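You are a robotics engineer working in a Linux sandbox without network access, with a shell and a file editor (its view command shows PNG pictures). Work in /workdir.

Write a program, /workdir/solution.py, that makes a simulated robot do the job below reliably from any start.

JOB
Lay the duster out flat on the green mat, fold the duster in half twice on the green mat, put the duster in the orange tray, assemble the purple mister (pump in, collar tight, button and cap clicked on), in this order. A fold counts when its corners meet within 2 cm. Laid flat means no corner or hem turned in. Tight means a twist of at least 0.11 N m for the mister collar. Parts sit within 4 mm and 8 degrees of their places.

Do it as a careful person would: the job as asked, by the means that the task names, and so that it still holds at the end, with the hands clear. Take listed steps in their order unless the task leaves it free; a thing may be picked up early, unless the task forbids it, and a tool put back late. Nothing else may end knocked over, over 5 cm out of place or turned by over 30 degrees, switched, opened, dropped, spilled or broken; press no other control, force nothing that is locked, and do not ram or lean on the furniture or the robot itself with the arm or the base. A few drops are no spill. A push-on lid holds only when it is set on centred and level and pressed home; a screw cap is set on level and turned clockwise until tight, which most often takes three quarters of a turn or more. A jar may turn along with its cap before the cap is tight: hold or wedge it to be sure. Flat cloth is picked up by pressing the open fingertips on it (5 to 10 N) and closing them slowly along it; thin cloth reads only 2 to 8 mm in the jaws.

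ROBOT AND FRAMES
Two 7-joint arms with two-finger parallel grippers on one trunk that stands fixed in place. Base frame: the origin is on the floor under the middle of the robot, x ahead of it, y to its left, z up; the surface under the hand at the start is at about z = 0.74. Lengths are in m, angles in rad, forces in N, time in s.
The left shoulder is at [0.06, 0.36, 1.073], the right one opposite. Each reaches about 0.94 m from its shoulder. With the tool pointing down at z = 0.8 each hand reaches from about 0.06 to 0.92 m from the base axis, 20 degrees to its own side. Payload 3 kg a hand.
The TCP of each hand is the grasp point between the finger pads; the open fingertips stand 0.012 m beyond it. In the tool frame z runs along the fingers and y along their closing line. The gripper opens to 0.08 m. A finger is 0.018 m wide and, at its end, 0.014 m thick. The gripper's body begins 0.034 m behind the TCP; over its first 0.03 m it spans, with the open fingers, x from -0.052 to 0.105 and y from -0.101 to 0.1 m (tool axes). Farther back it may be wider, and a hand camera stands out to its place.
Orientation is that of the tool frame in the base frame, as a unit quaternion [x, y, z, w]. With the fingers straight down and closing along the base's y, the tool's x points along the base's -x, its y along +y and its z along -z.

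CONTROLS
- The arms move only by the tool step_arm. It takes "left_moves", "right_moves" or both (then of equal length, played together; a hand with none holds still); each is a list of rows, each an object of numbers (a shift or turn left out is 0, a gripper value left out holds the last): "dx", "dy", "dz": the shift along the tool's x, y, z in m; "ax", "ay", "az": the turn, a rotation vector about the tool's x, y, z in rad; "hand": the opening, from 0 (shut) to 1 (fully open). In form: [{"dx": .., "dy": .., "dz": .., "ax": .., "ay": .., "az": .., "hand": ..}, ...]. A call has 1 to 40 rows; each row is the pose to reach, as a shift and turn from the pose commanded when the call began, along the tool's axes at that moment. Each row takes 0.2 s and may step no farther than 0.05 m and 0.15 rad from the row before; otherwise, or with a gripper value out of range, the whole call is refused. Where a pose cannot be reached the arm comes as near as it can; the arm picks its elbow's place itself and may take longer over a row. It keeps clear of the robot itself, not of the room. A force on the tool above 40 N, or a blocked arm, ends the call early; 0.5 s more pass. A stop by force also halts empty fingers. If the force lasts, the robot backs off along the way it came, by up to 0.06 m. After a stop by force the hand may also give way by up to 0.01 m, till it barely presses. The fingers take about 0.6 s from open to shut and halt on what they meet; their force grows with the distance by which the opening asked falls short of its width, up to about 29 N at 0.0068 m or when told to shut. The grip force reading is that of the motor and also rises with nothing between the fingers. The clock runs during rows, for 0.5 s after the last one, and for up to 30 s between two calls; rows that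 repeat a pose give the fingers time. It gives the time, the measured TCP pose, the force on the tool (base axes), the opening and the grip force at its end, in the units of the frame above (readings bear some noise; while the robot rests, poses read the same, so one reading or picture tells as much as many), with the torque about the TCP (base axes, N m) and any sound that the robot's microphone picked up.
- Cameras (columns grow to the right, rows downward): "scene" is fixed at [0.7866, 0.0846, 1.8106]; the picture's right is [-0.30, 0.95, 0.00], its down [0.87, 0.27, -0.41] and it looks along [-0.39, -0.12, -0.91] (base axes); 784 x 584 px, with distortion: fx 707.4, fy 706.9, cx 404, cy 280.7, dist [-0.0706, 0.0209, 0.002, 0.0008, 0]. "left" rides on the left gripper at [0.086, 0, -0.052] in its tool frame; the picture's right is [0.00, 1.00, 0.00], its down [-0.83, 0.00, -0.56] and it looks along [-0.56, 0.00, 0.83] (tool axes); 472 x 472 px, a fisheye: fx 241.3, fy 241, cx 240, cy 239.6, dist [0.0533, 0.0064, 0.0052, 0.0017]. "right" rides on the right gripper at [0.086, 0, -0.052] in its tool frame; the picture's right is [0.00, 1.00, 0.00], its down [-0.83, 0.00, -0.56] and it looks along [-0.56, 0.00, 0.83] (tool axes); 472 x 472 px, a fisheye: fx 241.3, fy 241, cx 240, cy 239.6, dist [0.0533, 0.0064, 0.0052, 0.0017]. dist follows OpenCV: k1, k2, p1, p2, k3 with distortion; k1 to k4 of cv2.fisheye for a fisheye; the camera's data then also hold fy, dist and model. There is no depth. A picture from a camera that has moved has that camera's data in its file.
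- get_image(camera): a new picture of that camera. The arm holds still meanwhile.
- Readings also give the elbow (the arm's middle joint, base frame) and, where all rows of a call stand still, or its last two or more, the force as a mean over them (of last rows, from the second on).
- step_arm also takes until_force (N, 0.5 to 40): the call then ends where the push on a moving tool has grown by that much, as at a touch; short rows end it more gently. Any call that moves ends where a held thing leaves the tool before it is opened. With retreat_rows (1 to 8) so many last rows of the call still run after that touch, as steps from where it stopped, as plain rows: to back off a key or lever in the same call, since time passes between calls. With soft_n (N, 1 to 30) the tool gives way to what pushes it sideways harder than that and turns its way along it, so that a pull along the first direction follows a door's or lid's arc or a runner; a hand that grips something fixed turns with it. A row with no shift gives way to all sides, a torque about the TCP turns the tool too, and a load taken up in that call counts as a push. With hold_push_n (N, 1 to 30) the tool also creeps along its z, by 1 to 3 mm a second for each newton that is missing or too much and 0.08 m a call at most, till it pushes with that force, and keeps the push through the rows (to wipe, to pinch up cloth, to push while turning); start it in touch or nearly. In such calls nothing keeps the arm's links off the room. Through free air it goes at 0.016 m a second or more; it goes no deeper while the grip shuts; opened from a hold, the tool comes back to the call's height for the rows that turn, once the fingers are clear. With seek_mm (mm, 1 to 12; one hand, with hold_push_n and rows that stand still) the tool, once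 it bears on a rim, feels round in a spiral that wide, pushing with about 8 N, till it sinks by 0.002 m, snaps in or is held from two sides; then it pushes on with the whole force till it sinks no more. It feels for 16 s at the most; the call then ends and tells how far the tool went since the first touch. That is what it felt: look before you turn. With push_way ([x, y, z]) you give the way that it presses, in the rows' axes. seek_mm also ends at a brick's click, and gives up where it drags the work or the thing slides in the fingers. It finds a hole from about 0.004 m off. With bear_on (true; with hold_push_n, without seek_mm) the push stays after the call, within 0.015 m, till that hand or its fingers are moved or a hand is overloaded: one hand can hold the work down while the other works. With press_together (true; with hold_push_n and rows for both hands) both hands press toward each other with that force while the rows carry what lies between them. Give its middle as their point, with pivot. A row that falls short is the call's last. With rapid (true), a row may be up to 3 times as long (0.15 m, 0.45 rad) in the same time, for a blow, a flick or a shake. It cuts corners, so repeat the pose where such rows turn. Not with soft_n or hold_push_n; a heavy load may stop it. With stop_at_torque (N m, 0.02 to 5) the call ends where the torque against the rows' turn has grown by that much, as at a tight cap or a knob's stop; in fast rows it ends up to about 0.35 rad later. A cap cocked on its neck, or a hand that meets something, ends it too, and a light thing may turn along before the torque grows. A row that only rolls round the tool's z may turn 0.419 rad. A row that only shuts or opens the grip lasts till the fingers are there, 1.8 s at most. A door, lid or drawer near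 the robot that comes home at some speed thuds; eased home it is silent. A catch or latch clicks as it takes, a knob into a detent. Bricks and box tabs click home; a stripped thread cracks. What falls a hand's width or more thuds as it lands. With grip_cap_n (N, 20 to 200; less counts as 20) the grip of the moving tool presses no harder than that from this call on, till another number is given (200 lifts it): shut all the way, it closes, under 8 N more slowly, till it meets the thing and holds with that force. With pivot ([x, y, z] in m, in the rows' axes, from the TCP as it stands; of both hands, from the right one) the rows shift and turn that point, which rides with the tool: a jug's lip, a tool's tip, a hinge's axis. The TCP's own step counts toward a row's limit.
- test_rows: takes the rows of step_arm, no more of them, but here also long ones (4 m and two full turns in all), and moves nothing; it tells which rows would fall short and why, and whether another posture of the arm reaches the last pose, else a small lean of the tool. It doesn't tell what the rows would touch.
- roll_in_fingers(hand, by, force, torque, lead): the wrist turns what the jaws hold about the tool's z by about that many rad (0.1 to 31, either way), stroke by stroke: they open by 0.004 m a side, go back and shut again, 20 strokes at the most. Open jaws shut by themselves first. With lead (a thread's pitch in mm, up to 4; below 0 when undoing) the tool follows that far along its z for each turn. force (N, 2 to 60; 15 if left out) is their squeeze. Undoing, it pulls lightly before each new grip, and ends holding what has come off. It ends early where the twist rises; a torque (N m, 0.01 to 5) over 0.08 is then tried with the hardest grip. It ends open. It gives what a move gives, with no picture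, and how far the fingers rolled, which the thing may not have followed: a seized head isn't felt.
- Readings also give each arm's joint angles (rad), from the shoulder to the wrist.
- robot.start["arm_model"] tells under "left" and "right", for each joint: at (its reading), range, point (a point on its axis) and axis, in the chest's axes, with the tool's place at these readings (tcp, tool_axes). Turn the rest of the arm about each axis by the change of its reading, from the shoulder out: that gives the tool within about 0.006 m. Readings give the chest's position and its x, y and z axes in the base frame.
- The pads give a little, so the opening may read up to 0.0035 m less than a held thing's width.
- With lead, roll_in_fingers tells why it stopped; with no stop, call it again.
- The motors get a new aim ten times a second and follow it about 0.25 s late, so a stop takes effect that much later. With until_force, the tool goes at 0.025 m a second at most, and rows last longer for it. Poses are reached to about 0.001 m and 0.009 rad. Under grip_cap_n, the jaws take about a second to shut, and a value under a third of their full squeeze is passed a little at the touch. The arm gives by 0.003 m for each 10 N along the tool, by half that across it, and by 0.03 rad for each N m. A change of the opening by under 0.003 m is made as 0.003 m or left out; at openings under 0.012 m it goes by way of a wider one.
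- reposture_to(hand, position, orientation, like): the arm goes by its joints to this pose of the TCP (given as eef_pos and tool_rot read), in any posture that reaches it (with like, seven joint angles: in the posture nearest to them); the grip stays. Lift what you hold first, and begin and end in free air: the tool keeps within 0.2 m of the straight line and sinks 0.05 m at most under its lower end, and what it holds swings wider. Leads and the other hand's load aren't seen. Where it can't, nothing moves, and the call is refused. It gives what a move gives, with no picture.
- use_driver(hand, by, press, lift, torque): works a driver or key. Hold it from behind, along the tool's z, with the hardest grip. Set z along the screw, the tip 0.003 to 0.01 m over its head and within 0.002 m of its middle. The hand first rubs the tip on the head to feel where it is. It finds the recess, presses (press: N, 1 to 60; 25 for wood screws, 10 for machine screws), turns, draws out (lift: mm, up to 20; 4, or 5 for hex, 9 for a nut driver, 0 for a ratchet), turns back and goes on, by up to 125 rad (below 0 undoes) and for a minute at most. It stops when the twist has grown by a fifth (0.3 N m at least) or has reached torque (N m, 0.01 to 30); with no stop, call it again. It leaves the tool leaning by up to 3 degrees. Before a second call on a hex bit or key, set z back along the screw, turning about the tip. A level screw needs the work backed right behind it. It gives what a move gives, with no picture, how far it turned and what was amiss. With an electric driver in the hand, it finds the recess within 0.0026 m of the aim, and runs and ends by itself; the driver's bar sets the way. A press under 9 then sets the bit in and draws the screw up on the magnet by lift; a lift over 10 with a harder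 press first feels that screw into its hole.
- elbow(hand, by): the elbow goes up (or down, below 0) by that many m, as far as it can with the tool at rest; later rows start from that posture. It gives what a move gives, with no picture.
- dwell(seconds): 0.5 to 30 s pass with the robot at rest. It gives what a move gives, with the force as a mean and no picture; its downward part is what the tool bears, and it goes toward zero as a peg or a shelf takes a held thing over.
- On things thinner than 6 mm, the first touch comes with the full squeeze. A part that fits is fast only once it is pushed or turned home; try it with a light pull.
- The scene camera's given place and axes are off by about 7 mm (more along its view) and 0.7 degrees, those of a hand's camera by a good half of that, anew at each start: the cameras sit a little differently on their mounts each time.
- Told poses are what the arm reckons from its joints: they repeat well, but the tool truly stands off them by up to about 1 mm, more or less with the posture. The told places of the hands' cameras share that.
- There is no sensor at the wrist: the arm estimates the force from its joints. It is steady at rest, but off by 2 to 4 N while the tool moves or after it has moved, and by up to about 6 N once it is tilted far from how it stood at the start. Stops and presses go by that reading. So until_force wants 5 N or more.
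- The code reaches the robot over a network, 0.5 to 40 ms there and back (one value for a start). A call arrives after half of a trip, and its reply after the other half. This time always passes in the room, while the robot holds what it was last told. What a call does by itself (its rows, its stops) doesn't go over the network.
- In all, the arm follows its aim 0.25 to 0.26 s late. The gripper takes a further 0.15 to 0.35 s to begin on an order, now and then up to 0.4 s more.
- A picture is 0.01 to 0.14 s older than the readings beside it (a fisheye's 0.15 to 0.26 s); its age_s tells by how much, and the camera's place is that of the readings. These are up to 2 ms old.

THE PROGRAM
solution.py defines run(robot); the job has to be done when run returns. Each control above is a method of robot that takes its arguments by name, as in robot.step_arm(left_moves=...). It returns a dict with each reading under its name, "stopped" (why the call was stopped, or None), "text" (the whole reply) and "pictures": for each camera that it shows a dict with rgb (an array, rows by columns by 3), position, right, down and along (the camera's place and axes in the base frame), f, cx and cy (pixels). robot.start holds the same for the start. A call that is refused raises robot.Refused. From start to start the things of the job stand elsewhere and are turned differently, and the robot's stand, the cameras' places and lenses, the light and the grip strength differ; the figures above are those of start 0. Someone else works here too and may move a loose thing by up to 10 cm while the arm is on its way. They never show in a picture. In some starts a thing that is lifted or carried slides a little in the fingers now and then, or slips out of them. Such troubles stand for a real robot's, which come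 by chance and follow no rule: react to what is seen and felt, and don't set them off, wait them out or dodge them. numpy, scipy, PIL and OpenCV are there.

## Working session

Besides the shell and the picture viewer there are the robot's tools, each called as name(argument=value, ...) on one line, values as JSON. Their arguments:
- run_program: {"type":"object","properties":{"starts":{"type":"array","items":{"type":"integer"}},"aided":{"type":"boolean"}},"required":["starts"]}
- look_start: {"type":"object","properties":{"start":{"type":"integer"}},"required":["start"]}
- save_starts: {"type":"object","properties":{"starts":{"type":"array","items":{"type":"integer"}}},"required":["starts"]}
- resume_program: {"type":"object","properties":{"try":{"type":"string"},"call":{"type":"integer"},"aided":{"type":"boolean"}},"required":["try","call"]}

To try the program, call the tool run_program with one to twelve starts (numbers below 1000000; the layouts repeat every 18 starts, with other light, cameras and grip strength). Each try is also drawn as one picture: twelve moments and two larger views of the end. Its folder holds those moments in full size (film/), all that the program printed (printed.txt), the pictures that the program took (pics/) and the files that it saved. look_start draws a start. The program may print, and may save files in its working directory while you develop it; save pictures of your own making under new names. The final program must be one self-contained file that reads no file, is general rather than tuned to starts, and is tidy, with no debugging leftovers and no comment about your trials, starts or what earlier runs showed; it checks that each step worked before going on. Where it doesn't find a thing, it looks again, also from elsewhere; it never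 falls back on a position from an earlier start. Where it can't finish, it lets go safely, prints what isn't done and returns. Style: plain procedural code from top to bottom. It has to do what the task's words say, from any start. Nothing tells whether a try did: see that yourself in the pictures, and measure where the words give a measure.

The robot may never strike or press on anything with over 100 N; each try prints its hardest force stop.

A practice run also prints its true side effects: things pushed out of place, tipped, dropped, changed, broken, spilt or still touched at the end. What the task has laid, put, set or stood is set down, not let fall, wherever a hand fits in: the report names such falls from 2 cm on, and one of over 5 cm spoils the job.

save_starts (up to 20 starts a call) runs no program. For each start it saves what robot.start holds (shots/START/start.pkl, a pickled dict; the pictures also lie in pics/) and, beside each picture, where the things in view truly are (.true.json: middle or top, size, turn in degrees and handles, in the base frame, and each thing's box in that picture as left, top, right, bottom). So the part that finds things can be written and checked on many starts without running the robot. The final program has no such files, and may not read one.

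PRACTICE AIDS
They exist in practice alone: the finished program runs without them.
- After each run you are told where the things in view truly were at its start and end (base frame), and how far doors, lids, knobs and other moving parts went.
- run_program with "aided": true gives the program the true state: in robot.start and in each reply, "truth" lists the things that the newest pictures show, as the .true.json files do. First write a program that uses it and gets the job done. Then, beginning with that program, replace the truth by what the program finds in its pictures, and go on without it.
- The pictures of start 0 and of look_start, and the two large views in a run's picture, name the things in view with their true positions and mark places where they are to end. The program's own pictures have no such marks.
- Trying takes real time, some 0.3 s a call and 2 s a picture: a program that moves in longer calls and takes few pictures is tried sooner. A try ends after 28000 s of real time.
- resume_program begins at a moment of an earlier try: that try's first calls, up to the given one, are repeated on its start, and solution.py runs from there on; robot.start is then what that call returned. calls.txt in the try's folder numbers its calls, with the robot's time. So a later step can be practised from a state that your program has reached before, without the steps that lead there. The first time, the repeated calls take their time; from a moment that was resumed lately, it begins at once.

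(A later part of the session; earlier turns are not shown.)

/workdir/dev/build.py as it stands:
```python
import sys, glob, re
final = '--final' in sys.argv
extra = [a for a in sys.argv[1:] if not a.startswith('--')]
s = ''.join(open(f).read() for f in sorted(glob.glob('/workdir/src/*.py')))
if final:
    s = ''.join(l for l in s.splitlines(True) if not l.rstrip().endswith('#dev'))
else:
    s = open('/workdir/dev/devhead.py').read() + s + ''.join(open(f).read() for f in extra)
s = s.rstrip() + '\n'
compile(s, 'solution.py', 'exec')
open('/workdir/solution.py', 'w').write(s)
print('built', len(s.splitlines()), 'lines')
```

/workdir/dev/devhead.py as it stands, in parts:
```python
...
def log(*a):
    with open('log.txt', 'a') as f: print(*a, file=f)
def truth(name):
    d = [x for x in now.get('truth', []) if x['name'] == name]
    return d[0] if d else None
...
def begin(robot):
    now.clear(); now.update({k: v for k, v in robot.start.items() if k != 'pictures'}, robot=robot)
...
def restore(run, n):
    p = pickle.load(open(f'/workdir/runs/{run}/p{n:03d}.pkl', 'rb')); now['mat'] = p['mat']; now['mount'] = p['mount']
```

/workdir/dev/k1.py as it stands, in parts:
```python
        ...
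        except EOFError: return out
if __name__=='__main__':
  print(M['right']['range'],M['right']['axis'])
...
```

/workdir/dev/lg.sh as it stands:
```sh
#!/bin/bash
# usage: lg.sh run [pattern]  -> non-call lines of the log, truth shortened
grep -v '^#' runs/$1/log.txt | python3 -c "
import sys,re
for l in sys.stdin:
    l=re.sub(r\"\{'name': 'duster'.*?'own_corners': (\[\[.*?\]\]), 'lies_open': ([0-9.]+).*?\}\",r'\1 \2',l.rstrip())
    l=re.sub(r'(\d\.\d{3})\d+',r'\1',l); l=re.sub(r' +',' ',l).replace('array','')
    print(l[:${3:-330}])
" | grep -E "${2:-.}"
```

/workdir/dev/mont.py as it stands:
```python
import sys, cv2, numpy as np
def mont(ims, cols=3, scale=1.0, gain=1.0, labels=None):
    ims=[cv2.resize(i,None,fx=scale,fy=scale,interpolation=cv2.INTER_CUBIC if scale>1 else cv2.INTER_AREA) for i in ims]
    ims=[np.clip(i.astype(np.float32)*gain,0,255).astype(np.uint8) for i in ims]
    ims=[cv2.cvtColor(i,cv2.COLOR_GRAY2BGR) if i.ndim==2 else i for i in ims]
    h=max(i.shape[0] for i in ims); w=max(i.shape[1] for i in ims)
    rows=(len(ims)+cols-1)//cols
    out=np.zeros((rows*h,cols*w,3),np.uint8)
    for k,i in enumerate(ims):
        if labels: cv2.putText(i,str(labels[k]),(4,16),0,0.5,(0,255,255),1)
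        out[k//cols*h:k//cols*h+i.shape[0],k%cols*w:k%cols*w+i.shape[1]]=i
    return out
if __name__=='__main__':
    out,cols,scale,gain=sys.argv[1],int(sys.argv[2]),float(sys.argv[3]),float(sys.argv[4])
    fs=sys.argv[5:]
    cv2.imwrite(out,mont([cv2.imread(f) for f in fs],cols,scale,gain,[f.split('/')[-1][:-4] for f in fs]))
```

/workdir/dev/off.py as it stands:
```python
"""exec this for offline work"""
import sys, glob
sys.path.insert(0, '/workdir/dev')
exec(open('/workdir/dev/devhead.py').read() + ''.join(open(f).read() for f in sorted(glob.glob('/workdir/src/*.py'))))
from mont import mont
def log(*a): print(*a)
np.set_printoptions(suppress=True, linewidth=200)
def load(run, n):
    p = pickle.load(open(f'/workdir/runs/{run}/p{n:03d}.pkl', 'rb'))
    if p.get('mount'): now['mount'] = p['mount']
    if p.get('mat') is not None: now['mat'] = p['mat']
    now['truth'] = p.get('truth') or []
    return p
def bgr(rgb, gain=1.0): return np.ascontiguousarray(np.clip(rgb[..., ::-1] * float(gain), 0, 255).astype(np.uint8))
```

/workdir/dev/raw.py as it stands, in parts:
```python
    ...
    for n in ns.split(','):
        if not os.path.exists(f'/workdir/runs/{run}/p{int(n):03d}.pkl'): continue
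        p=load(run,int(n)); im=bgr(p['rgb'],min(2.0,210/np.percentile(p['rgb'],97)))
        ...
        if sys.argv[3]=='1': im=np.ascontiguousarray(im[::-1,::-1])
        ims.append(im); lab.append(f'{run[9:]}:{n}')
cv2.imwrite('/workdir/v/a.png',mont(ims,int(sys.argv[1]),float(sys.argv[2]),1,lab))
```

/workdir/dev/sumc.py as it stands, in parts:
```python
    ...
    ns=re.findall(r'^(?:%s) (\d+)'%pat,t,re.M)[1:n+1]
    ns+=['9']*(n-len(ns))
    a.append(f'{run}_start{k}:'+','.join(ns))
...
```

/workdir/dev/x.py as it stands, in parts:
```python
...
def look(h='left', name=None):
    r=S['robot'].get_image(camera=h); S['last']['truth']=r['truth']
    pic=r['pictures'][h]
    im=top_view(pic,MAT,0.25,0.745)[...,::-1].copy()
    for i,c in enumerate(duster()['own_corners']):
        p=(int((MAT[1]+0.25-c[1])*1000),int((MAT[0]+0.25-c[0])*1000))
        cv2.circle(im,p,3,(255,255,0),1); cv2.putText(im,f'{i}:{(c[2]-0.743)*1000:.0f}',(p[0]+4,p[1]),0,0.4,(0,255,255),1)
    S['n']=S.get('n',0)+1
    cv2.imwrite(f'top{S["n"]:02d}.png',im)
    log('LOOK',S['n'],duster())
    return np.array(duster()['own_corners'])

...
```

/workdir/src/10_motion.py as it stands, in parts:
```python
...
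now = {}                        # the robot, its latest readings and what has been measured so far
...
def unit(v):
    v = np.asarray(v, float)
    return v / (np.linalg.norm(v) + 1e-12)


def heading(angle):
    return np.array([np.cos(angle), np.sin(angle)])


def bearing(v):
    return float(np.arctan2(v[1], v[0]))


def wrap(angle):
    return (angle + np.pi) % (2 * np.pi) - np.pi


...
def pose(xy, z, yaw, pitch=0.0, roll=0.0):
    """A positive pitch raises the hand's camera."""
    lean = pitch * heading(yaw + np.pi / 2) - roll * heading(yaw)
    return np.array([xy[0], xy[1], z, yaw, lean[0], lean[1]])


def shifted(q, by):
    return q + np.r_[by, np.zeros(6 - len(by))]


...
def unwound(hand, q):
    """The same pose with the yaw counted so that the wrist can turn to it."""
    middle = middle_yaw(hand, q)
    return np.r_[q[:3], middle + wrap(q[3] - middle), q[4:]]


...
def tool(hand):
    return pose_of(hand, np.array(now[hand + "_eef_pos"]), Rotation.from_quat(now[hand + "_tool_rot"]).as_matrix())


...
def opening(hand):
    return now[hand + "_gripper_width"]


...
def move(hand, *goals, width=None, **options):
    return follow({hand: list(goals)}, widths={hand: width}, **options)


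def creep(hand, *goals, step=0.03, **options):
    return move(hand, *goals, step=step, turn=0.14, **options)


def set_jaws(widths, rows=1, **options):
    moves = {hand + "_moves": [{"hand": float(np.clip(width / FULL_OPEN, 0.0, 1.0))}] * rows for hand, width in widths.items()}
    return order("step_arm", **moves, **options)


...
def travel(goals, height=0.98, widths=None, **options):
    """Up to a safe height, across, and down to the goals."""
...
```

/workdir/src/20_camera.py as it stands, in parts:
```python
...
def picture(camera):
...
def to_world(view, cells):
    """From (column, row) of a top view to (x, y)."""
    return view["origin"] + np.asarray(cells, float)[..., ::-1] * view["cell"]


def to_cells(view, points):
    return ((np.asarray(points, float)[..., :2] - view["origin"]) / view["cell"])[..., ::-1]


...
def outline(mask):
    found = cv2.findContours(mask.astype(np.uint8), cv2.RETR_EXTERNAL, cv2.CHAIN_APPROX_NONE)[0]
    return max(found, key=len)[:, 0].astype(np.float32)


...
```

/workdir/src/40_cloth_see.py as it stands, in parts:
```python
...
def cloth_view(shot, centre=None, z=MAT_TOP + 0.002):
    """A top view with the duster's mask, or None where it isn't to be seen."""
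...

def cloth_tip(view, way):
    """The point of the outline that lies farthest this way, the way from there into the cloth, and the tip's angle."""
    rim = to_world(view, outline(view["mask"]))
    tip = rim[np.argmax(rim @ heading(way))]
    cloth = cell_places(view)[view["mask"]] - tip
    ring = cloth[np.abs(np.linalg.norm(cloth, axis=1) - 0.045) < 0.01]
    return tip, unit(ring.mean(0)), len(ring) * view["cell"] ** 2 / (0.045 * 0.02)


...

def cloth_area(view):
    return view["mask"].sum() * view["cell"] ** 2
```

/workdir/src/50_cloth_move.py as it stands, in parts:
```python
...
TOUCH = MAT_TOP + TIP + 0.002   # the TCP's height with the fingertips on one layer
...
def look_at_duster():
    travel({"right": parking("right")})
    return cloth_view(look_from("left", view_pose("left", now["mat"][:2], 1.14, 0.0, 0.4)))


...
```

View /workdir/v/a.png

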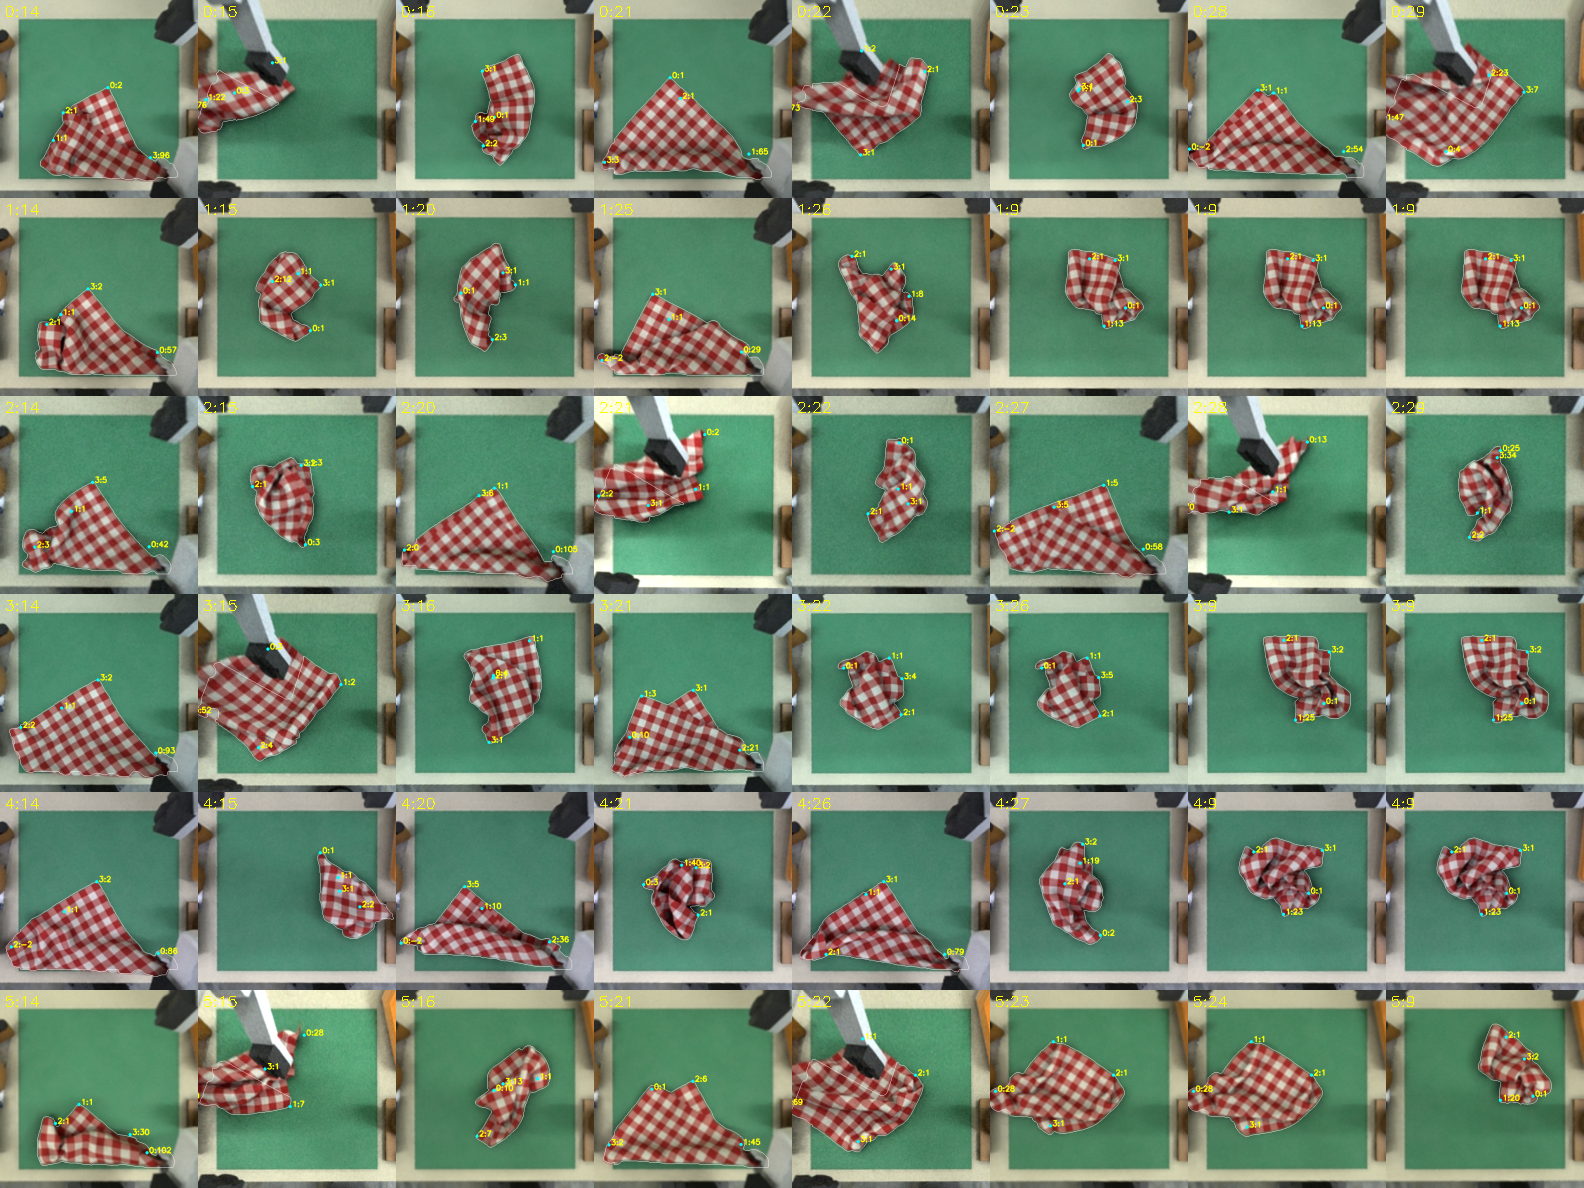

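```bash
cd /workdir && for k in 2 3 4; do echo == $k; grep -A16 APEX runs/017_start$k/log.txt | grep -v -E "reposture|^APEX|^PINCH|READY|LAID" | sed -E 's/ J\[[^]]*\]//g; s/\([0-9]+s\)//' | cut -c1-200 | head -14 | tail -12; done; dev/lg.sh 017_start2 APEX 260; dev/lg.sh 017_start4 APEX 260; grep -h TEST runs/013_start3/log.txt runs/014_start3/log.txt | cut -c1-150
```

```text
== 2
#69 t=90.5   n3  L [0.5679, 0.141, 0.7598] [-3.4, 0.0, -0.0] F[-0.1, -0.8, -1.8] w0.0382 
#70 t=91.8   n1  L [0.5679, 0.141, 0.7598] [-3.4, 0.0, -0.0] F[-0.1, -0.8, -1.8] w0.0 
#71 t=92.9   n1  L [0.5679, 0.141, 0.7598] [-3.4, 0.0, -0.0] F[-0.1, -0.8, -1.9] w0.038 
#72 t=93.8   n2  L [0.5685, 0.1404, 0.7571] [-3.4, 0.0, -0.0] F[-0.6, 0.5, 1.4] w0.038 
#73 t=99.3   n1  L [0.5688, 0.1404, 0.757] [-3.4, -0.0, 0.0] F[-1.0, -0.7, 2.8] w0.0 
#74 t=100.6   n1  L [0.5688, 0.1402, 0.757] [-3.4, -0.0, 0.0] F[-1.1, -1.1, 2.9] w0.0376 
#75 t=101.6   n2  L [0.5689, 0.1401, 0.7569] [-3.4, -0.0, 0.0] F[-1.8, -0.3, 4.7] w0.0376 
#76 t=107.1   n1  L [0.5692, 0.1405, 0.7572] [-3.4, 0.0, 0.0] F[-0.2, -1.0, 5.7] w0.0 
#77 t=108.6   n1  L [0.5691, 0.1405, 0.7576] [-3.39, 0.0, 0.0] F[-0.7, -1.2, 0.7] w0.038 
#78 t=109.5   n2  L [0.569, 0.1405, 0.7571] [-3.39, -0.0, -0.0] F[-0.8, -0.5, 10.2] w0.0376 
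--
#123 t=193.6   n4  L [0.4401, 0.2838, 0.797] [-1.92, 0.24, -0.09] F[0.4, 0.3, -0.2] w0.0383 
== 3
#69 t=87.0   n4  L [0.5211, 0.13, 0.7585] [-3.42, 0.0, -0.0] F[-0.5, -0.3, -0.5] w0.0382 
#70 t=88.8   n1  L [0.5211, 0.13, 0.7586] [-3.42, 0.0, -0.0] F[-0.5, -0.4, -0.4] w0.0 
#71 t=89.9   n1  L [0.5213, 0.13, 0.7586] [-3.42, -0.0, 0.0] F[-1.0, 0.0, 0.3] w0.0381 
#72 t=90.8   n2  L [0.5218, 0.1309, 0.7577] [-3.42, -0.0, 0.0] F[-1.3, -2.1, 0.3] w0.0379 
#73 t=96.3   n1  L [0.5221, 0.1314, 0.7575] [-3.41, -0.0, 0.0] F[-1.4, 0.2, 1.7] w0.0014 
#74 t=97.5   n1  L [0.5222, 0.1314, 0.7576] [-3.41, -0.0, -0.0] F[-0.9, 0.1, 1.7] w0.0379 
#75 t=98.4   n2  L [0.5219, 0.131, 0.7576] [-3.41, -0.0, -0.0] F[0.7, 0.0, 0.3] w0.0382 
#76 t=103.9   n1  L [0.5216, 0.1296, 0.7574] [-3.42, 0.0, -0.0] F[-1.5, -1.9, 4.7] w0.0029 
#77 t=105.2   n3  L [0.5211, 0.1301, 0.8538] [-3.42, 0.0, 0.0] F[-1.8, -0.4, -1.9] w0.0022 R [0.3854, 0.0078, 0.9145] [1.57, 0.1, -0.35] F[0.5, 0.7, 0.2] w0.0019 
#78 t=108.8   n15  L [0.3332, 0.1371, 1.0304] [-1.42, -0.0, 0.0] F[-1.0, -1.2, -0.7] w0.0021 R [0.489, -0.0192, 1.03] [2.97, -0.0, -0.0] F[0.4, 1.0, 0.1] w0.0019 
--
#131 t=191.3   n4  L [0.4842, 0.2301, 0.7974] [-2.73, -0.0, -0.0] F[-1.3, -0.9, -2.5] w0.0386 
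== 4
#69 t=91.7   n3  L [0.5084, 0.1852, 0.7589] [-3.34, -0.0, 0.0] F[0.4, 0.2, -0.8] w0.0382 
#70 t=93.0   n1  L [0.5084, 0.1853, 0.7588] [-3.34, -0.0, 0.0] F[0.3, 0.3, -0.9] w0.0 
#71 t=94.1   n1  L [0.5084, 0.1853, 0.7588] [-3.34, -0.0, 0.0] F[0.3, 0.3, -0.8] w0.038 
#72 t=95.1   n2  L [0.5097, 0.1865, 0.7574] [-3.34, 0.0, -0.0] F[-0.3, 0.6, 1.6] w0.038 
#73 t=97.6   n1  L [0.5095, 0.1864, 0.7576] [-3.34, 0.0, -0.0] F[0.2, 0.4, -0.4] w0.0 
#74 t=98.7   n1  L [0.5096, 0.1865, 0.7577] [-3.34, 0.0, -0.0] F[0.3, 0.4, -0.1] w0.038 
#75 t=99.6   n2  L [0.5097, 0.1864, 0.7572] [-3.34, 0.0, -0.0] F[-2.0, 3.8, 6.3] w0.0377 
#76 t=105.1   n1  L [0.5098, 0.1852, 0.7571] [-3.34, -0.0, -0.0] F[-0.8, -0.1, 7.1] w0.0031 
#77 t=106.4   n3  L [0.509, 0.1852, 0.8544] [-3.34, -0.0, -0.0] F[-1.0, 0.1, -1.6] w0.0023 R [0.3839, 0.0578, 0.9153] [1.57, 0.1, -0.35] F[0.8, 2.0, 1.0] w0.0023 
#78 t=109.4   n15  L [0.3486, 0.2003, 1.0707] [-1.41, 0.01, 0.01] F[-0.6, 1.1, 0.7] w0.001 R [0.503, 0.0464, 1.0699] [2.98, 0.0, -0.01] F[0.9, 1.1, 1.0] w0.0023 | stopped in row 12 (left hand): the he
--
#121 t=181.9   n4  L [0.4979, 0.2362, 0.7971] [-3.08, 0.0, -0.0] F[-0.4, 1.8, 0.4] w0.038 
APEX 14 [0.605 0.130] [-0.967 0.252] 1.74 0.210 [[0.449, -0.004, 0.785], [0.535, 0.184, 0.744], [0.448, 0.273, 0.746], [0.605, 0.133, 0.748]] 0.38
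APEX 20 [0.468 0.308] [-0.751 -0.659] 2.999 0.301 [[0.437, -0.024, 0.848], [0.591, 0.119, 0.744], [0.441, 0.337, 0.743], [0.573, 0.156, 0.749]] 0.45
APEX 27 [0.491 0.341] [-0.415 -0.909] 1.911 0.337 [[0.443, -0.014, 0.801], [0.598, 0.082, 0.748], [0.487, 0.347, 0.741], [0.545, 0.202, 0.748]] 0.53
APEX 14 [0.546 0.178] [-0.981 0.192] 1.78 0.201 [[0.373, 0.024, 0.829], [0.474, 0.252, 0.744], [0.389, 0.38, 0.741], [0.547, 0.173, 0.745]] 0.48
APEX 20 [0.535 0.238] [-0.998 -0.060 ] 1.668 0.235 [[0.398, 0.395, 0.741], [0.482, 0.199, 0.753], [0.401, 0.035, 0.779], [0.535, 0.241, 0.748]] 0.35
APEX 26 [0.548 0.185] [-0.981 0.192] 1.657 0.207 [[0.371, 0.037, 0.822], [0.516, 0.228, 0.744], [0.371, 0.325, 0.744], [0.547, 0.185, 0.744]] 0.39
TEST apex 0.03 7 1 | z 0.7572 7.3 -> 0.7574 5.1 dt 5.7 w 0.0037 0.0019 top 0.785 [0.768, 0.745, 0.782, 0.772]
TEST hem 0.03 7 0 | z 0.7575 3.7 -> 0.7574 2.9 dt 5.5 w 0.0029 0.0029 top 0.784 [0.768, 0.745, 0.774, 0.772]
TEST double 0.03 7 1 | z 0.7577 3.3 -> 0.7576 7.3 dt 6.2 w 0.0026 0.0022 top 0.789 [0.769, 0.744, 0.744, 0.771]
TEST apex 0.03 11 1 | z 0.7574 12.5 -> 0.7572 11.6 dt 5.7 w 0.0053 0.0022 top 0.785 [0.758, 0.745, 0.781, 0.771]
TEST hem 0.03 11 0 | z 0.7573 12.5 -> 0.7576 11.1 dt 2.3 w 0.0018 0.0016 top 0.781 [0.756, 0.744, 0.759, 0.771]
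TEST double 0.03 11 1 | z 0.7581 0.4 -> 0.7581 -1.1 dt 1.4 w 0.0099 0.0022 top 0.79 [0.75, 0.744, 0.744, 0.772]
TEST apex 0.045 7 1 | z 0.7574 0.4 -> 0.7574 6.1 dt 5.7 w 0.003 0.0029 top 0.8 [0.778, 0.744, 0.788, 0.769]
TEST hem 0.045 7 0 | z 0.7575 7.6 -> 0.7573 5.7 dt 5.5 w 0.0043 0.0026 top 0.795 [0.771, 0.744, 0.761, 0.768]
TEST double 0.045 7 1 | z 0.7575 18.8 -> 0.7584 6.6 dt 5.7 w 0.0056 0.0034 top 0.793 [0.776, 0.744, 0.748, 0.774]
TEST apex 0.045 11 1 | z 0.7576 0.8 -> 0.7571 10.7 dt 3.2 w 0.0037 0.0035 top 0.8 [0.765, 0.744, 0.78, 0.772]
TEST hem 0.045 11 0 | z 0.7579 9.8 -> 0.7574 10.0 dt 5.5 w 0.003 0.003 top 0.785 [0.758, 0.744, 0.761, 0.771]
TEST double 0.045 11 1 | z 0.7587 -1.3 -> 0.7583 0.3 dt 2.2 w 0.003 0.003 top 0.795 [0.759, 0.744, 0.749, 0.766]
TEST double 0.03 3 | z 0.7582 0.5 -> 0.7582 -0.2 dt 5.5 w 0.0024 0.0026 closed [[-4.0, 10.0, 4.0], [0.0, 0.0, 0.0]] lifted [[-3.0, 6.0, 90.0], [0.0, 0
TEST double 0.03 6 | z 0.757 12.5 -> 0.7572 -0.3 dt 1.6 w 0.005 0.005 closed [[0.0, 6.0, 5.0], [-1.0, -2.0, 0.0]] lifted [[1.0, 7.0, 95.0], [-1.0, -2.
TEST double 0.045 6 | z 0.7571 12.3 -> 0.7572 5.5 dt 2.2 w 0.0046 0.0046 closed [[2.0, 0.0, 6.0], [-1.0, 1.0, 0.0]] lifted [[1.0, -1.0, 94.0], [-31.0,
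TEST double 0.045 10 | z 0.757 14.8 -> 0.7575 0.1 dt 0.9 w 0.0253 0.0 closed [[1.0, 6.0, 1.0], [0.0, 1.0, 0.0]] lifted [[2.0, 1.0, 11.0], [0.0, 1.0, 0
```

```bash
cd /workdir && grep -B3 -A5 REFUSED runs/017_start3/log.txt | sed -E 's/ J\[[^]]*\]//g; s/\{.name.*//' | cut -c1-330; grep -A8 THIRD runs/017_start0/log.txt | head -9 | sed -E 's/ J\[[^]]*\]//g; s/\{.name.*//' | cut -c1-330
```

```text
THIRD 15 [-0.1655  0.0885] [ 0.97932441 -0.20229609] 1.9533333333333334 0.1958381608608405 
#85 t=120.3 (3s)  n1  L [0.4726, 0.3335, 0.8228] [-1.57, -0.1, -0.01] F[-1.3, -0.9, 0.0] w0.0021 
#86 t=121.1 (2s)  n1  R [0.3832, 0.0795, 0.9801] [1.21, -0.28, 0.11] F[1.0, -0.2, -0.1] w0.08 
REFUSED right [ 0.397  0.2    0.98  -0.204  0.     0.   ] [ 1.05  0.4  -0.02  1.75  0.01  0.98  1.23] it found no way there; nothing moved
NO POSTURE right [ 0.397  0.2    0.98  -0.204  0.     0.   ] [ 1.04559453  0.40348407 -0.01958657  1.75473263  0.00929402  0.98329874
  1.22628041]
#87 t=122.2 (4s)  n5  R [0.3889, 0.1262, 0.9795] [0.65, -0.17, 0.06] F[-0.5, 0.3, 0.3] w0.08 | right hand out of reach, approached as far as the arm can: row 3 (row 3: the arm would meet the other arm; short by 0.025 m and 0.297 rad)
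MISS take_third_corner
#88 t=123.4 (4s)  n1  R [0.389, 0.1268, 0.9796] [0.65, -0.17, 0.07] F[0.9, 0.2, 1.1] w0.04 
THIRD 15 [-0.0795  0.1985] [0.98447732 0.17551186] 2.2244444444444444 0.05749849675548559 
#79 t=111.1 (3s)  n1  L [0.4781, 0.2936, 0.8102] [-1.57, -0.09, -0.0] F[0.7, 0.6, 0.2] w0.0034 
MISS take_third_corner
#80 t=112.5 (5s)  n1  R [0.3825, 0.0299, 0.9542] [1.2, -0.28, 0.11] F[-2.4, -1.3, -1.1] w0.0396 
#81 t=114.2 (7s)  n2  R [0.3824, 0.0295, 1.0333] [1.2, -0.28, 0.11] F[-4.4, -0.9, -1.2] w0.0396 
#82 t=114.9 (3s)  n1  R [0.3825, 0.0295, 1.0808] [1.2, -0.28, 0.11] F[-2.5, 0.4, -2.5] w0.0396 
#83 t=117.2 (8s) reposture_to n0 {'hand': 'right', 'position': [0.4, -0.3514094810620988, 1.08], 'like': [0.031887421225714765, -0.6694457272683512, -0.005993625574179293, 2.669306320241273, -0.0040927639642041914, 1.1416318857494847, 0.028990401801878042], 'orientation': [0.0, 1.0, 0.0, 0.0]} R [0.4001, -0.3518, 1.0802] [-0.01,
#84 t=117.9 (2s)  n1  R [0.4, -0.3507, 1.0804] [0.01, -0.0, -0.0] F[-0.6, 0.4, 1.4] w0.0396 
#85 t=122.2 (22s)  n18  L [0.4462, 0.0688, 0.8005] [-1.2, -0.0, 0.0] F[1.1, 0.3, 0.4] w0.0034 
```

```bash
cd /workdir && python3 - <<'E'
exec(open('/workdir/dev/off.py').read())
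ims=[];lab=[]
for r,n in (('013_start3',2),('013_start3',4),('013_start3',8),('013_start3',9),('017_start4',13),('017_start3',13)):
    p=load(r,n); im=bgr(p['rgb'],min(2.0,220/np.percentile(p['rgb'],97)))
    im=im[::-1,::-1][60:360,86:386]
    ims.append(cv2.resize(im,None,fx=1.7,fy=1.7,interpolation=cv2.INTER_CUBIC)); lab.append(f'{r}:{n}')
cv2.imwrite('v/a.png',mont(ims,3,1.0,1,lab))
E
```

```text
Traceback (most recent call last):
  File "<stdin>", line 4, in <module>
  File "<string>", line 9, in load
FileNotFoundError: [Errno 2] No such file or directory: '/workdir/runs/013_start3/p002.pkl'
```

View /workdir/v/a.png

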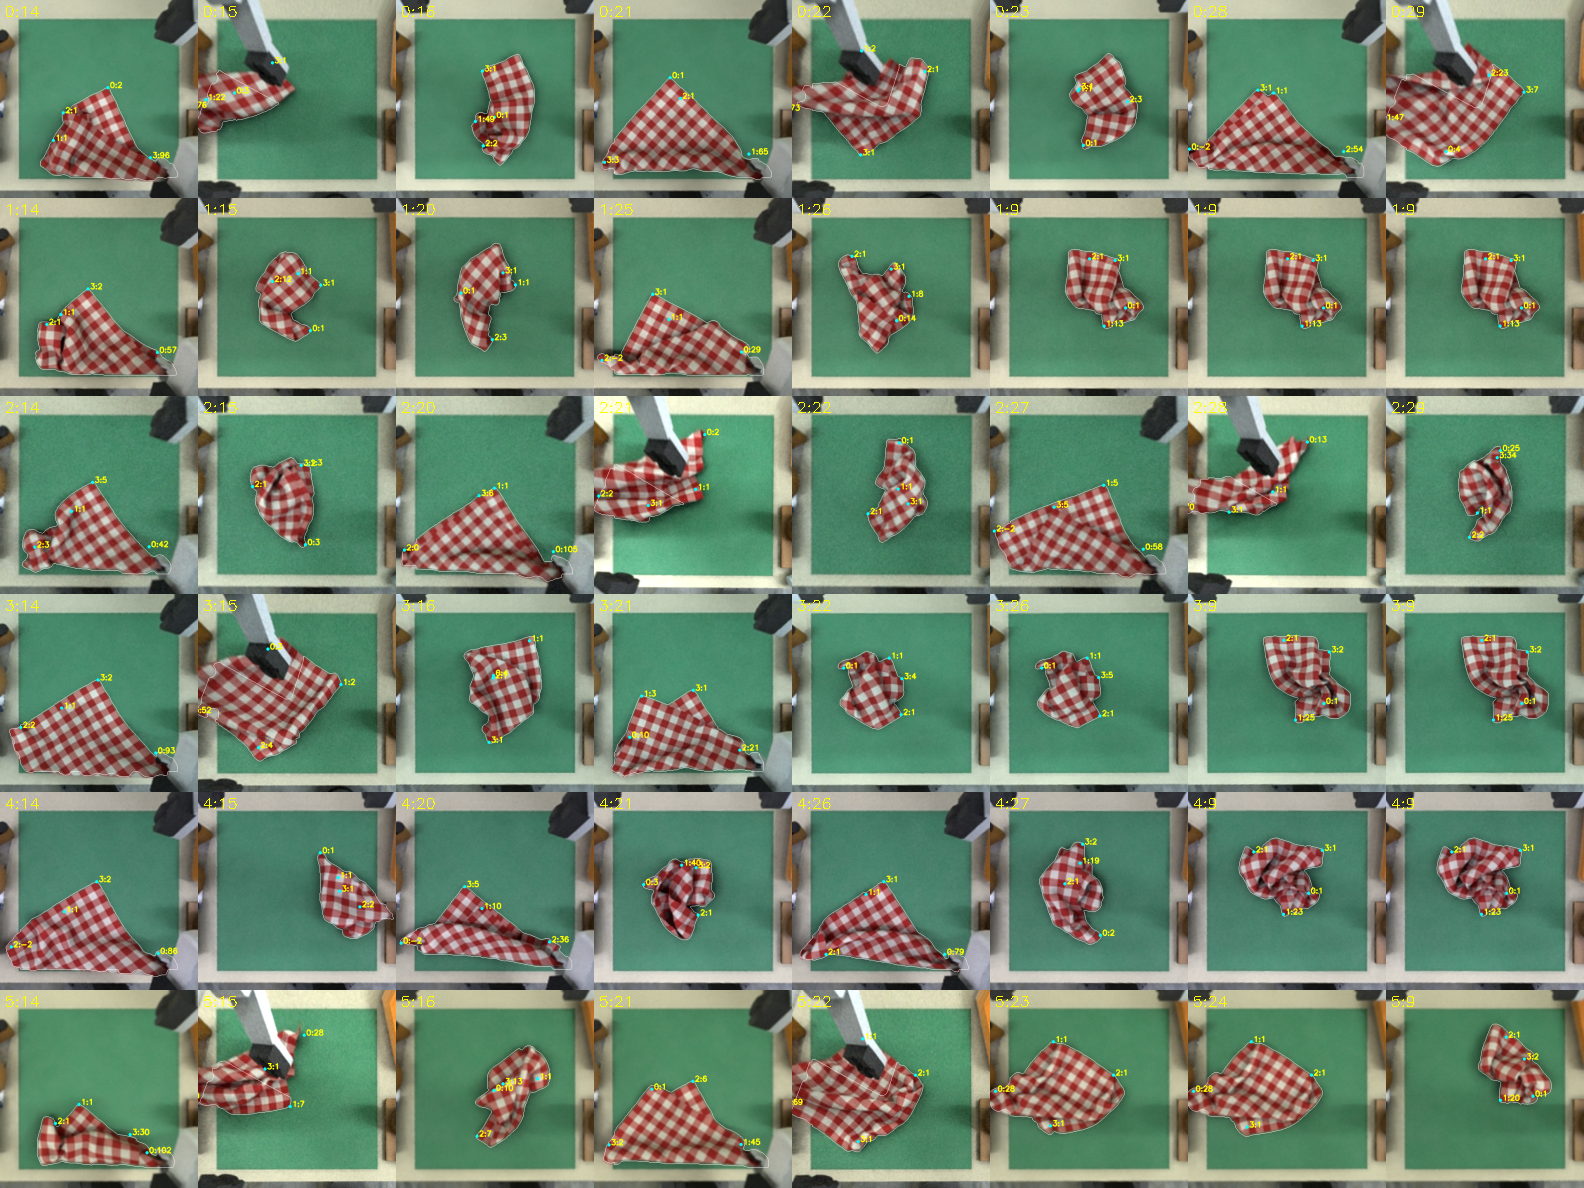

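```bash
cd /workdir
cat > dev/e14.py <<'E'
def corners(): return np.array(truth('duster')['own_corners'])
def test(tag,xy,yaw,width,depth=-0.002,roll=0.0,steps=(0.66,0.33),pitch=0.0):
    q=unwound('left',pose(xy,TOUCH,yaw,pitch,roll))
    move('left',shifted(q,[0,0,0.05]),width=width,rest=2)
    c0=corners()
    creep('left',shifted(q,[0,0,0.01]))
    creep('left',shifted(q,[0,0,depth]),step=0.004)
    f0=now['left_force'][2]; z0=tool('left')[2]; t0=now['time']; n0=now.get('npic',0)+1
    for s in steps: set_jaws({'left':width*s}); picture('left')
    r=set_jaws({'left':0.0})['stopped']
    if r: set_jaws({'left':0.0})
    w=opening('left'); t1=now['time']; f1=now['left_force'][2]
    picture('left')
    creep('left',shifted(q,[0,0,0.025]),rest=1); w2=opening('left'); picture('left'); top=truth('duster')['top_z']
    creep('left',shifted(q,[0,0,0.01])); creep('left',shifted(q,[0,0,depth]),step=0.004)
    set_jaws({'left':width}); t2=now['time']
    creep('left',shifted(q,[0,0,0.04])); picture('left')
    log('TEST',tag,n0,width,'z',z0.round(4),f0,f1,'dt',round(t1-t0,1),'stop',bool(r),'w',w,w2,'top',top,'moved',((corners()-c0)*1000).round().astype(int).tolist())
def run(robot):
    begin(robot); restore('015_start10',16)
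    c=corners()[:,:2]; ex=unit(c[3]-c[2]); ey=np.array([-ex[1],ex[0]]); a=bearing(ex)
    travel({'left':pose(c[3]-0.1*ex,0.85,a-np.pi)})
    test('faredge',c[3]-0.12*ey-0.022*ex,a-np.pi/2,0.06,roll=0.0)
    test('lefthem',(c[2]+c[3])/2-0.016*ey,a-np.pi/2,0.06,pitch=0.12)
    c=corners()[:,:2]
    test('corner3',c[3]-0.014*ey-0.04*ex,a-np.pi/2,0.056,pitch=0.12)
    v=look_at_duster(); log('LOOK',now['npic'],truth('duster'))
E
python3 dev/build.py dev/e14.py
```

```text
built 840 lines
```

resume_program(try="015_start10", call=116, aided=true)

```text
start 10: the program ran to its end; ended at 231 s after 56 calls; force stops 0; side effects: none; picture: runs/018_start10/film.png
truly, at the start (base frame, m): duster middle [0.635, 0.169, 0.762], its own corners [[0.618, 0.105, 0.744], [0.552, 0.165, 0.764], [0.706, 0.226, 0.744], [0.696, 0.092, 0.744]], 24% lying open; green mat top [0.625, 0.168, 0.743], turned 90.0 degrees; duster tray top [0.742, -0.175, 0.744], turned -91.0 degrees; mister pump middle [0.559, -0.235, 0.817], turned -90.0 degrees; mister collar middle [0.459, -0.232, 0.76], turned 168.0 degrees; spray button middle [0.49, -0.187, 0.756], turned 165.0 degrees; mister cap middle [0.458, -0.07, 0.762], turned -25.0 degrees; coriander pot middle [0.635, -0.325, 0.767], turned 90.0 degrees; salt pot middle [0.555, -0.325, 0.767], turned 90.0 degrees; chilli pot middle [0.635, -0.407, 0.767], turned 90.0 degrees; pepper pot middle [0.555, -0.407, 0.767], turned 90.0 degrees; cumin pot middle [0.715, -0.325, 0.767], turned 90.0 degrees; turmeric pot middle [0.475, -0.325, 0.767], turned 90.0 degrees; cardamom pot middle [0.475, -0.407, 0.767], turned 90.0 degrees; spice spoon middle [0.786, -0.33, 0.779], turned -90.0 degrees; spice spoon middle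 [0.786, -0.4, 0.779], turned -90.0 degrees
truly, at the end (base frame, m): duster middle [0.599, 0.15, 0.75], its own corners [[0.703, 0.014, 0.744], [0.507, 0.054, 0.744], [0.486, 0.308, 0.753], [0.735, 0.27, 0.744]], 71% lying open; green mat top [0.625, 0.168, 0.743], turned 90.0 degrees; duster tray top [0.742, -0.175, 0.744], turned -91.0 degrees; mister pump middle [0.559, -0.235, 0.817], turned -90.0 degrees; mister collar middle [0.459, -0.232, 0.76], turned 168.0 degrees; spray button middle [0.49, -0.187, 0.756], turned 165.0 degrees; mister cap middle [0.458, -0.07, 0.762], turned -25.0 degrees; turmeric pot middle [0.475, -0.325, 0.767], turned 90.0 degrees; mister bottle middle [0.54, -0.088, 0.81], turned -90.0 degrees; salt pot middle [0.555, -0.325, 0.767], turned 90.0 degrees; cardamom pot middle [0.475, -0.407, 0.767], turned 90.0 degrees; mister board middle [0.525, -0.15, 0.786], turned -90.0 degrees; pepper pot middle [0.555, -0.407, 0.767], turned 90.0 degrees; coriander pot middle [0.635, -0.325, 0.767], turned 90.0 degrees; blue tape gun middle [0.618, 0.434, 0.769], turned 0.0 degrees; chilli pot middle [0.635, -0.407, 0.767], turned 90.0 degrees
truly, parts that move: brown carton right wall turns from 90 (shut) to 0 (open) degrees: 2 at the start, 2 to 2 on the way, 2 at the end; brown carton back top flap turns from 90 (shut) to 0 (open) degrees: 0 at the start, 0 to 0 on the way, 0 at the end; brown carton right bottom flap turns from 90 (shut) to 0 (open) degrees: -0 at the start, -0 to -0 on the way, -0 at the end; brown carton back wall turns from 90 (shut) to 0 (open) degrees: 178 at the start, 178 to 178 on the way, 178 at the end
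```

```bash
cd /workdir; r=$(ls runs | tail -1); dev/lg.sh $r; cat > dev/own.py <<'E'
exec(open('/workdir/dev/off.py').read())
# own.py cols run n,n : the region round the fingers in the hand's own pictures
ims=[];lab=[]
for n in sys.argv[3].split(','):
    p=load(sys.argv[2],int(n)); im=bgr(p['rgb'],min(2.0,220/np.percentile(p['rgb'],97)))[190:390,120:360]
    ims.append(cv2.resize(im,None,fx=1.3,fy=1.3,interpolation=cv2.INTER_CUBIC)); lab.append(n)
cv2.imwrite('/workdir/v/a.png',mont(ims,int(sys.argv[1]),1.0,1,lab))
E
rm v/a.png; python3 dev/own.py 5 $r 1,2,3,4,5,6,7,8,9,10,11,12,13,14,15
```

```text
TEST faredge 1 0.06 z 0.757 3.9 4.8 dt 8.0 stop False w 0.002 0.002 top 0.79 moved [[1, -1, 0], [0, 1, -1], [21, -3, -1], [17, -19, 0]]
TEST lefthem 6 0.06 z 0.758 15.2 8.8 dt 5.8 stop False w 0.003 0.003 top 0.778 moved [[0, -1, 0], [0, 0, 0], [15, 5, 2], [-22, 20, 0]]
TEST corner3 11 0.056 z 0.757 8.4 5.8 dt 5.7 stop False w 0.002 0.002 top 0.786 moved [[0, 0, 0], [0, 0, 0], [0, 0, 0], [-2, 2, 0]]
LOOK 16 [[0.703, 0.014, 0.744], [0.507, 0.054, 0.744], [0.486, 0.308, 0.753], [0.735, 0.27, 0.744]] 0.71
```

View /workdir/v/a.png

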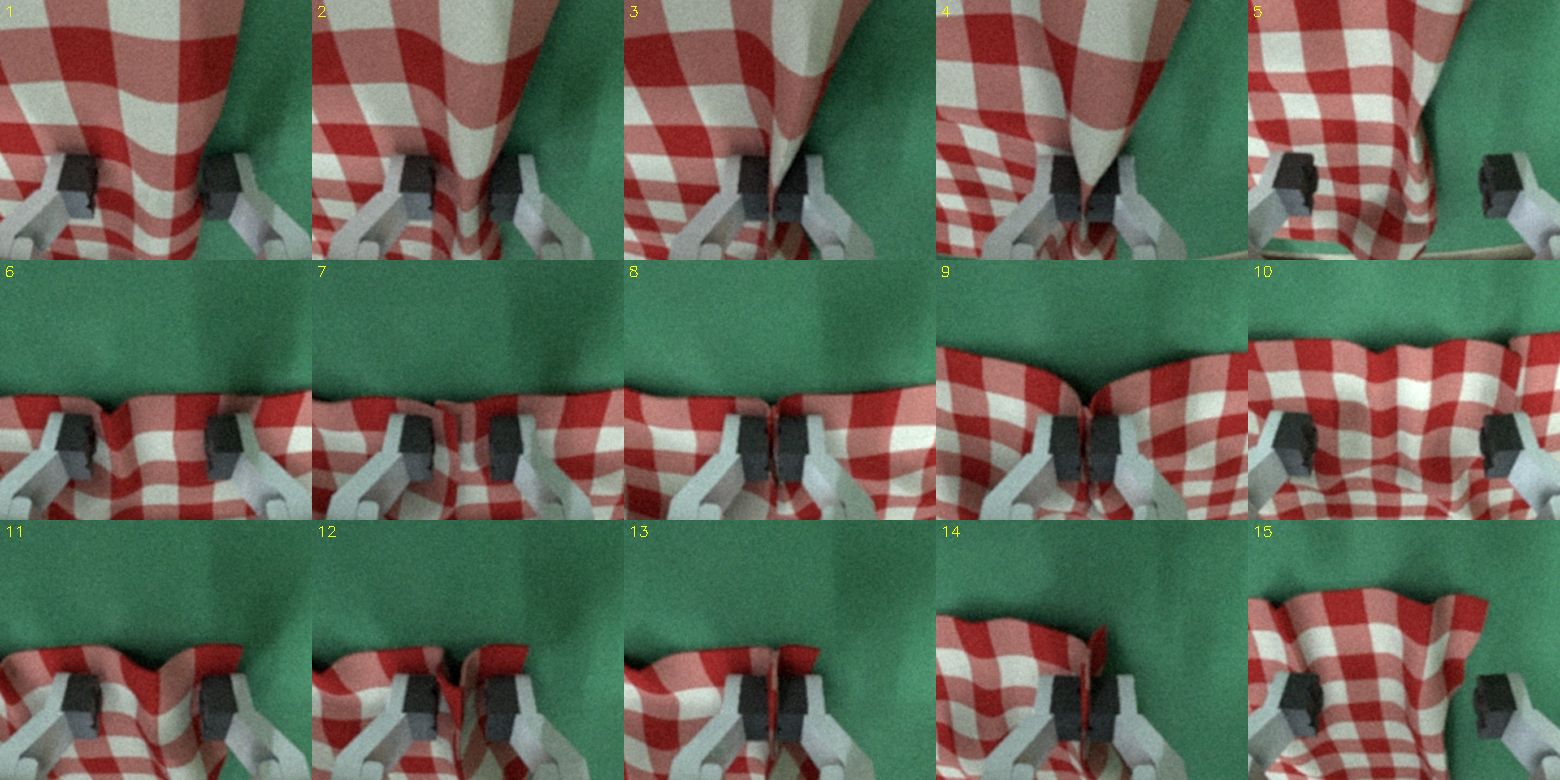

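```bash
cd /workdir
python3 - <<'E'
s=open('src/40_cloth_see.py').read()
a=s.index('def cloth_tip'); b=s.index('def cloth_area')
s=s[:a]+'''def cloth_rim(view):
    """The outline, counter-clockwise, with a point every millimetre."""
    rim = to_world(view, ndimage.gaussian_filter1d(outline(view["mask"]), 2.0, axis=0, mode="wrap"))
    rim = rim if cv2.contourArea(rim.astype(np.float32), True) > 0 else rim[::-1]
    run = np.r_[0.0, np.cumsum(np.linalg.norm(np.diff(rim, axis=0), axis=1))]
    return np.stack([np.interp(np.arange(0.0, run[-1], 0.001), run, rim[:, k]) for k in (0, 1)], 1)


def cloth_tips(view):
    """The outline's tips, counter-clockwise: where their two edges would meet, the ways along these, and the outline to the next tip."""
    rim = cloth_rim(view)
    ahead, behind = np.roll(rim, -35, 0) - rim, np.roll(rim, 35, 0) - rim
    angles = (np.arctan2(behind[:, 1], behind[:, 0]) - np.arctan2(ahead[:, 1], ahead[:, 0])) % (2 * np.pi)
    found = np.flatnonzero((angles == ndimage.minimum_filter1d(angles, 70, mode="wrap")) & (angles < 2.25))
    tips = []
    for index, following in zip(found, np.r_[found[1:], found[:1] + len(rim)]):
        runs = [rim[(index + way * np.arange(14, 72)) % len(rim)] for way in (1, -1)]
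        ways = [np.linalg.svd(run - run.mean(0), full_matrices=False)[2][0] for run in runs]
        ways = [way * np.sign(way @ (run[-1] - run[0])) for way, run in zip(ways, runs)]
        steps = np.linalg.lstsq(np.c_[ways[0], -ways[1]], runs[1].mean(0) - runs[0].mean(0), rcond=None)[0]
        meeting = runs[0].mean(0) + steps[0] * ways[0]
        blunt = np.linalg.norm(meeting - rim[index])
        tips.append({"at": meeting if blunt < 0.02 else rim[index], "ahead": ways[0], "behind": ways[1], "blunt": blunt,
                     "angle": (bearing(ways[1]) - bearing(ways[0])) % (2 * np.pi), "edge": rim[np.arange(index, following) % len(rim)]})
    return tips


def is_corner(tip, leeway=1.0):
    return abs(tip["angle"] - np.pi / 2) < 0.3 * leeway and tip["blunt"] < 0.012 * leeway


def cloth_edges(view):
    """The edges from tip to tip: both tips, the length, how far the outline strays from it, and the way into the cloth."""
    tips = cloth_tips(view)
    edges = []
    for first, second in zip(tips, tips[1:] + tips[:1]):
        inward = bearing(second["at"] - first["at"]) + np.pi / 2
        edges.append({"tips": (first, second), "length": np.linalg.norm(second["at"] - first["at"]), "inward": wrap(inward),
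                      "stray": np.abs((first["edge"] - first["at"]) @ heading(inward)).max()})
    return edges


'''+s[b:]
open('src/40_cloth_see.py','w').write(s)
E
cat > dev/tops.py <<'E'
exec(open('/workdir/dev/off.py').read())
def draw_top(p, half=0.24):
    v=cloth_view(p)
    if v is None: return np.zeros((480,480,3),np.uint8)
    im=bgr(v['rgb'],200/np.percentile(v['rgb'][v['mask']],97))
    cv2.polylines(im,[outline(v['mask']).astype(np.int32)],True,(255,255,255),1)
    d=truth('duster')
    im=np.ascontiguousarray(im[::-1,::-1]); n=im.shape[0]-1
    P=lambda c: tuple(int(n-x) for x in to_cells(v,c))
    if os.environ.get('TIPS'):
        for t in cloth_tips(v):
            for w in ('ahead','behind'): cv2.line(im,P(t['at']),P(t['at']+0.05*t[w]),(0,255,0) if is_corner(t) else (0,140,255) if is_corner(t,1.6) else (255,0,255),2)
        for e in cloth_edges(v):
            if e['length']>0.12: cv2.putText(im,f"{e['length']*1000:.0f}/{e['stray']*1000:.0f}",P((e['tips'][0]['at']+e['tips'][1]['at'])/2+[0,0.04]),0,0.7,(255,255,255),2)
    if d:
        for i,c in enumerate(d['own_corners']):
            q=P(c); cv2.circle(im,q,4,(255,255,0),-1); cv2.putText(im,f'{i}:{(c[2]-0.743)*1000:.0f}',(q[0]+5,q[1]),0,0.6,(0,255,255),2)
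    k=int(290-half*1000)
    return im[k:-k,k:-k].copy()
if __name__=='__main__':
    if os.path.exists('/workdir/v/a.png'): os.remove('/workdir/v/a.png')
    ims=[];lab=[]
    for a in sys.argv[3:]:
        run,ns=a.split(':')
        for n in ns.split(','):
            if os.path.exists(f'/workdir/runs/{run}/p{int(n):03d}.pkl'): ims.append(draw_top(load(run,int(n)))); lab.append(f'{run[9:]}:{n}')
            elif n=='0': ims.append(np.zeros((480,480,3),np.uint8)); lab.append('')
    cv2.imwrite('/workdir/v/a.png',mont(ims,int(sys.argv[1]),float(sys.argv[2]),1,lab))
E
sed -i "s/ns+=\['9'\]/ns+=['0']/" dev/sumc.py
TIPS=1 python3 dev/tops.py 6 0.5 017_start0:14,21 017_start1:14,25 017_start2:14,27 017_start3:21 017_start4:20 017_start5:14,21,23 015_start10:15,16 015_start14:15,22 015_start3:21 015_start7:27 018_start10:16
```

```text
(no output)
```

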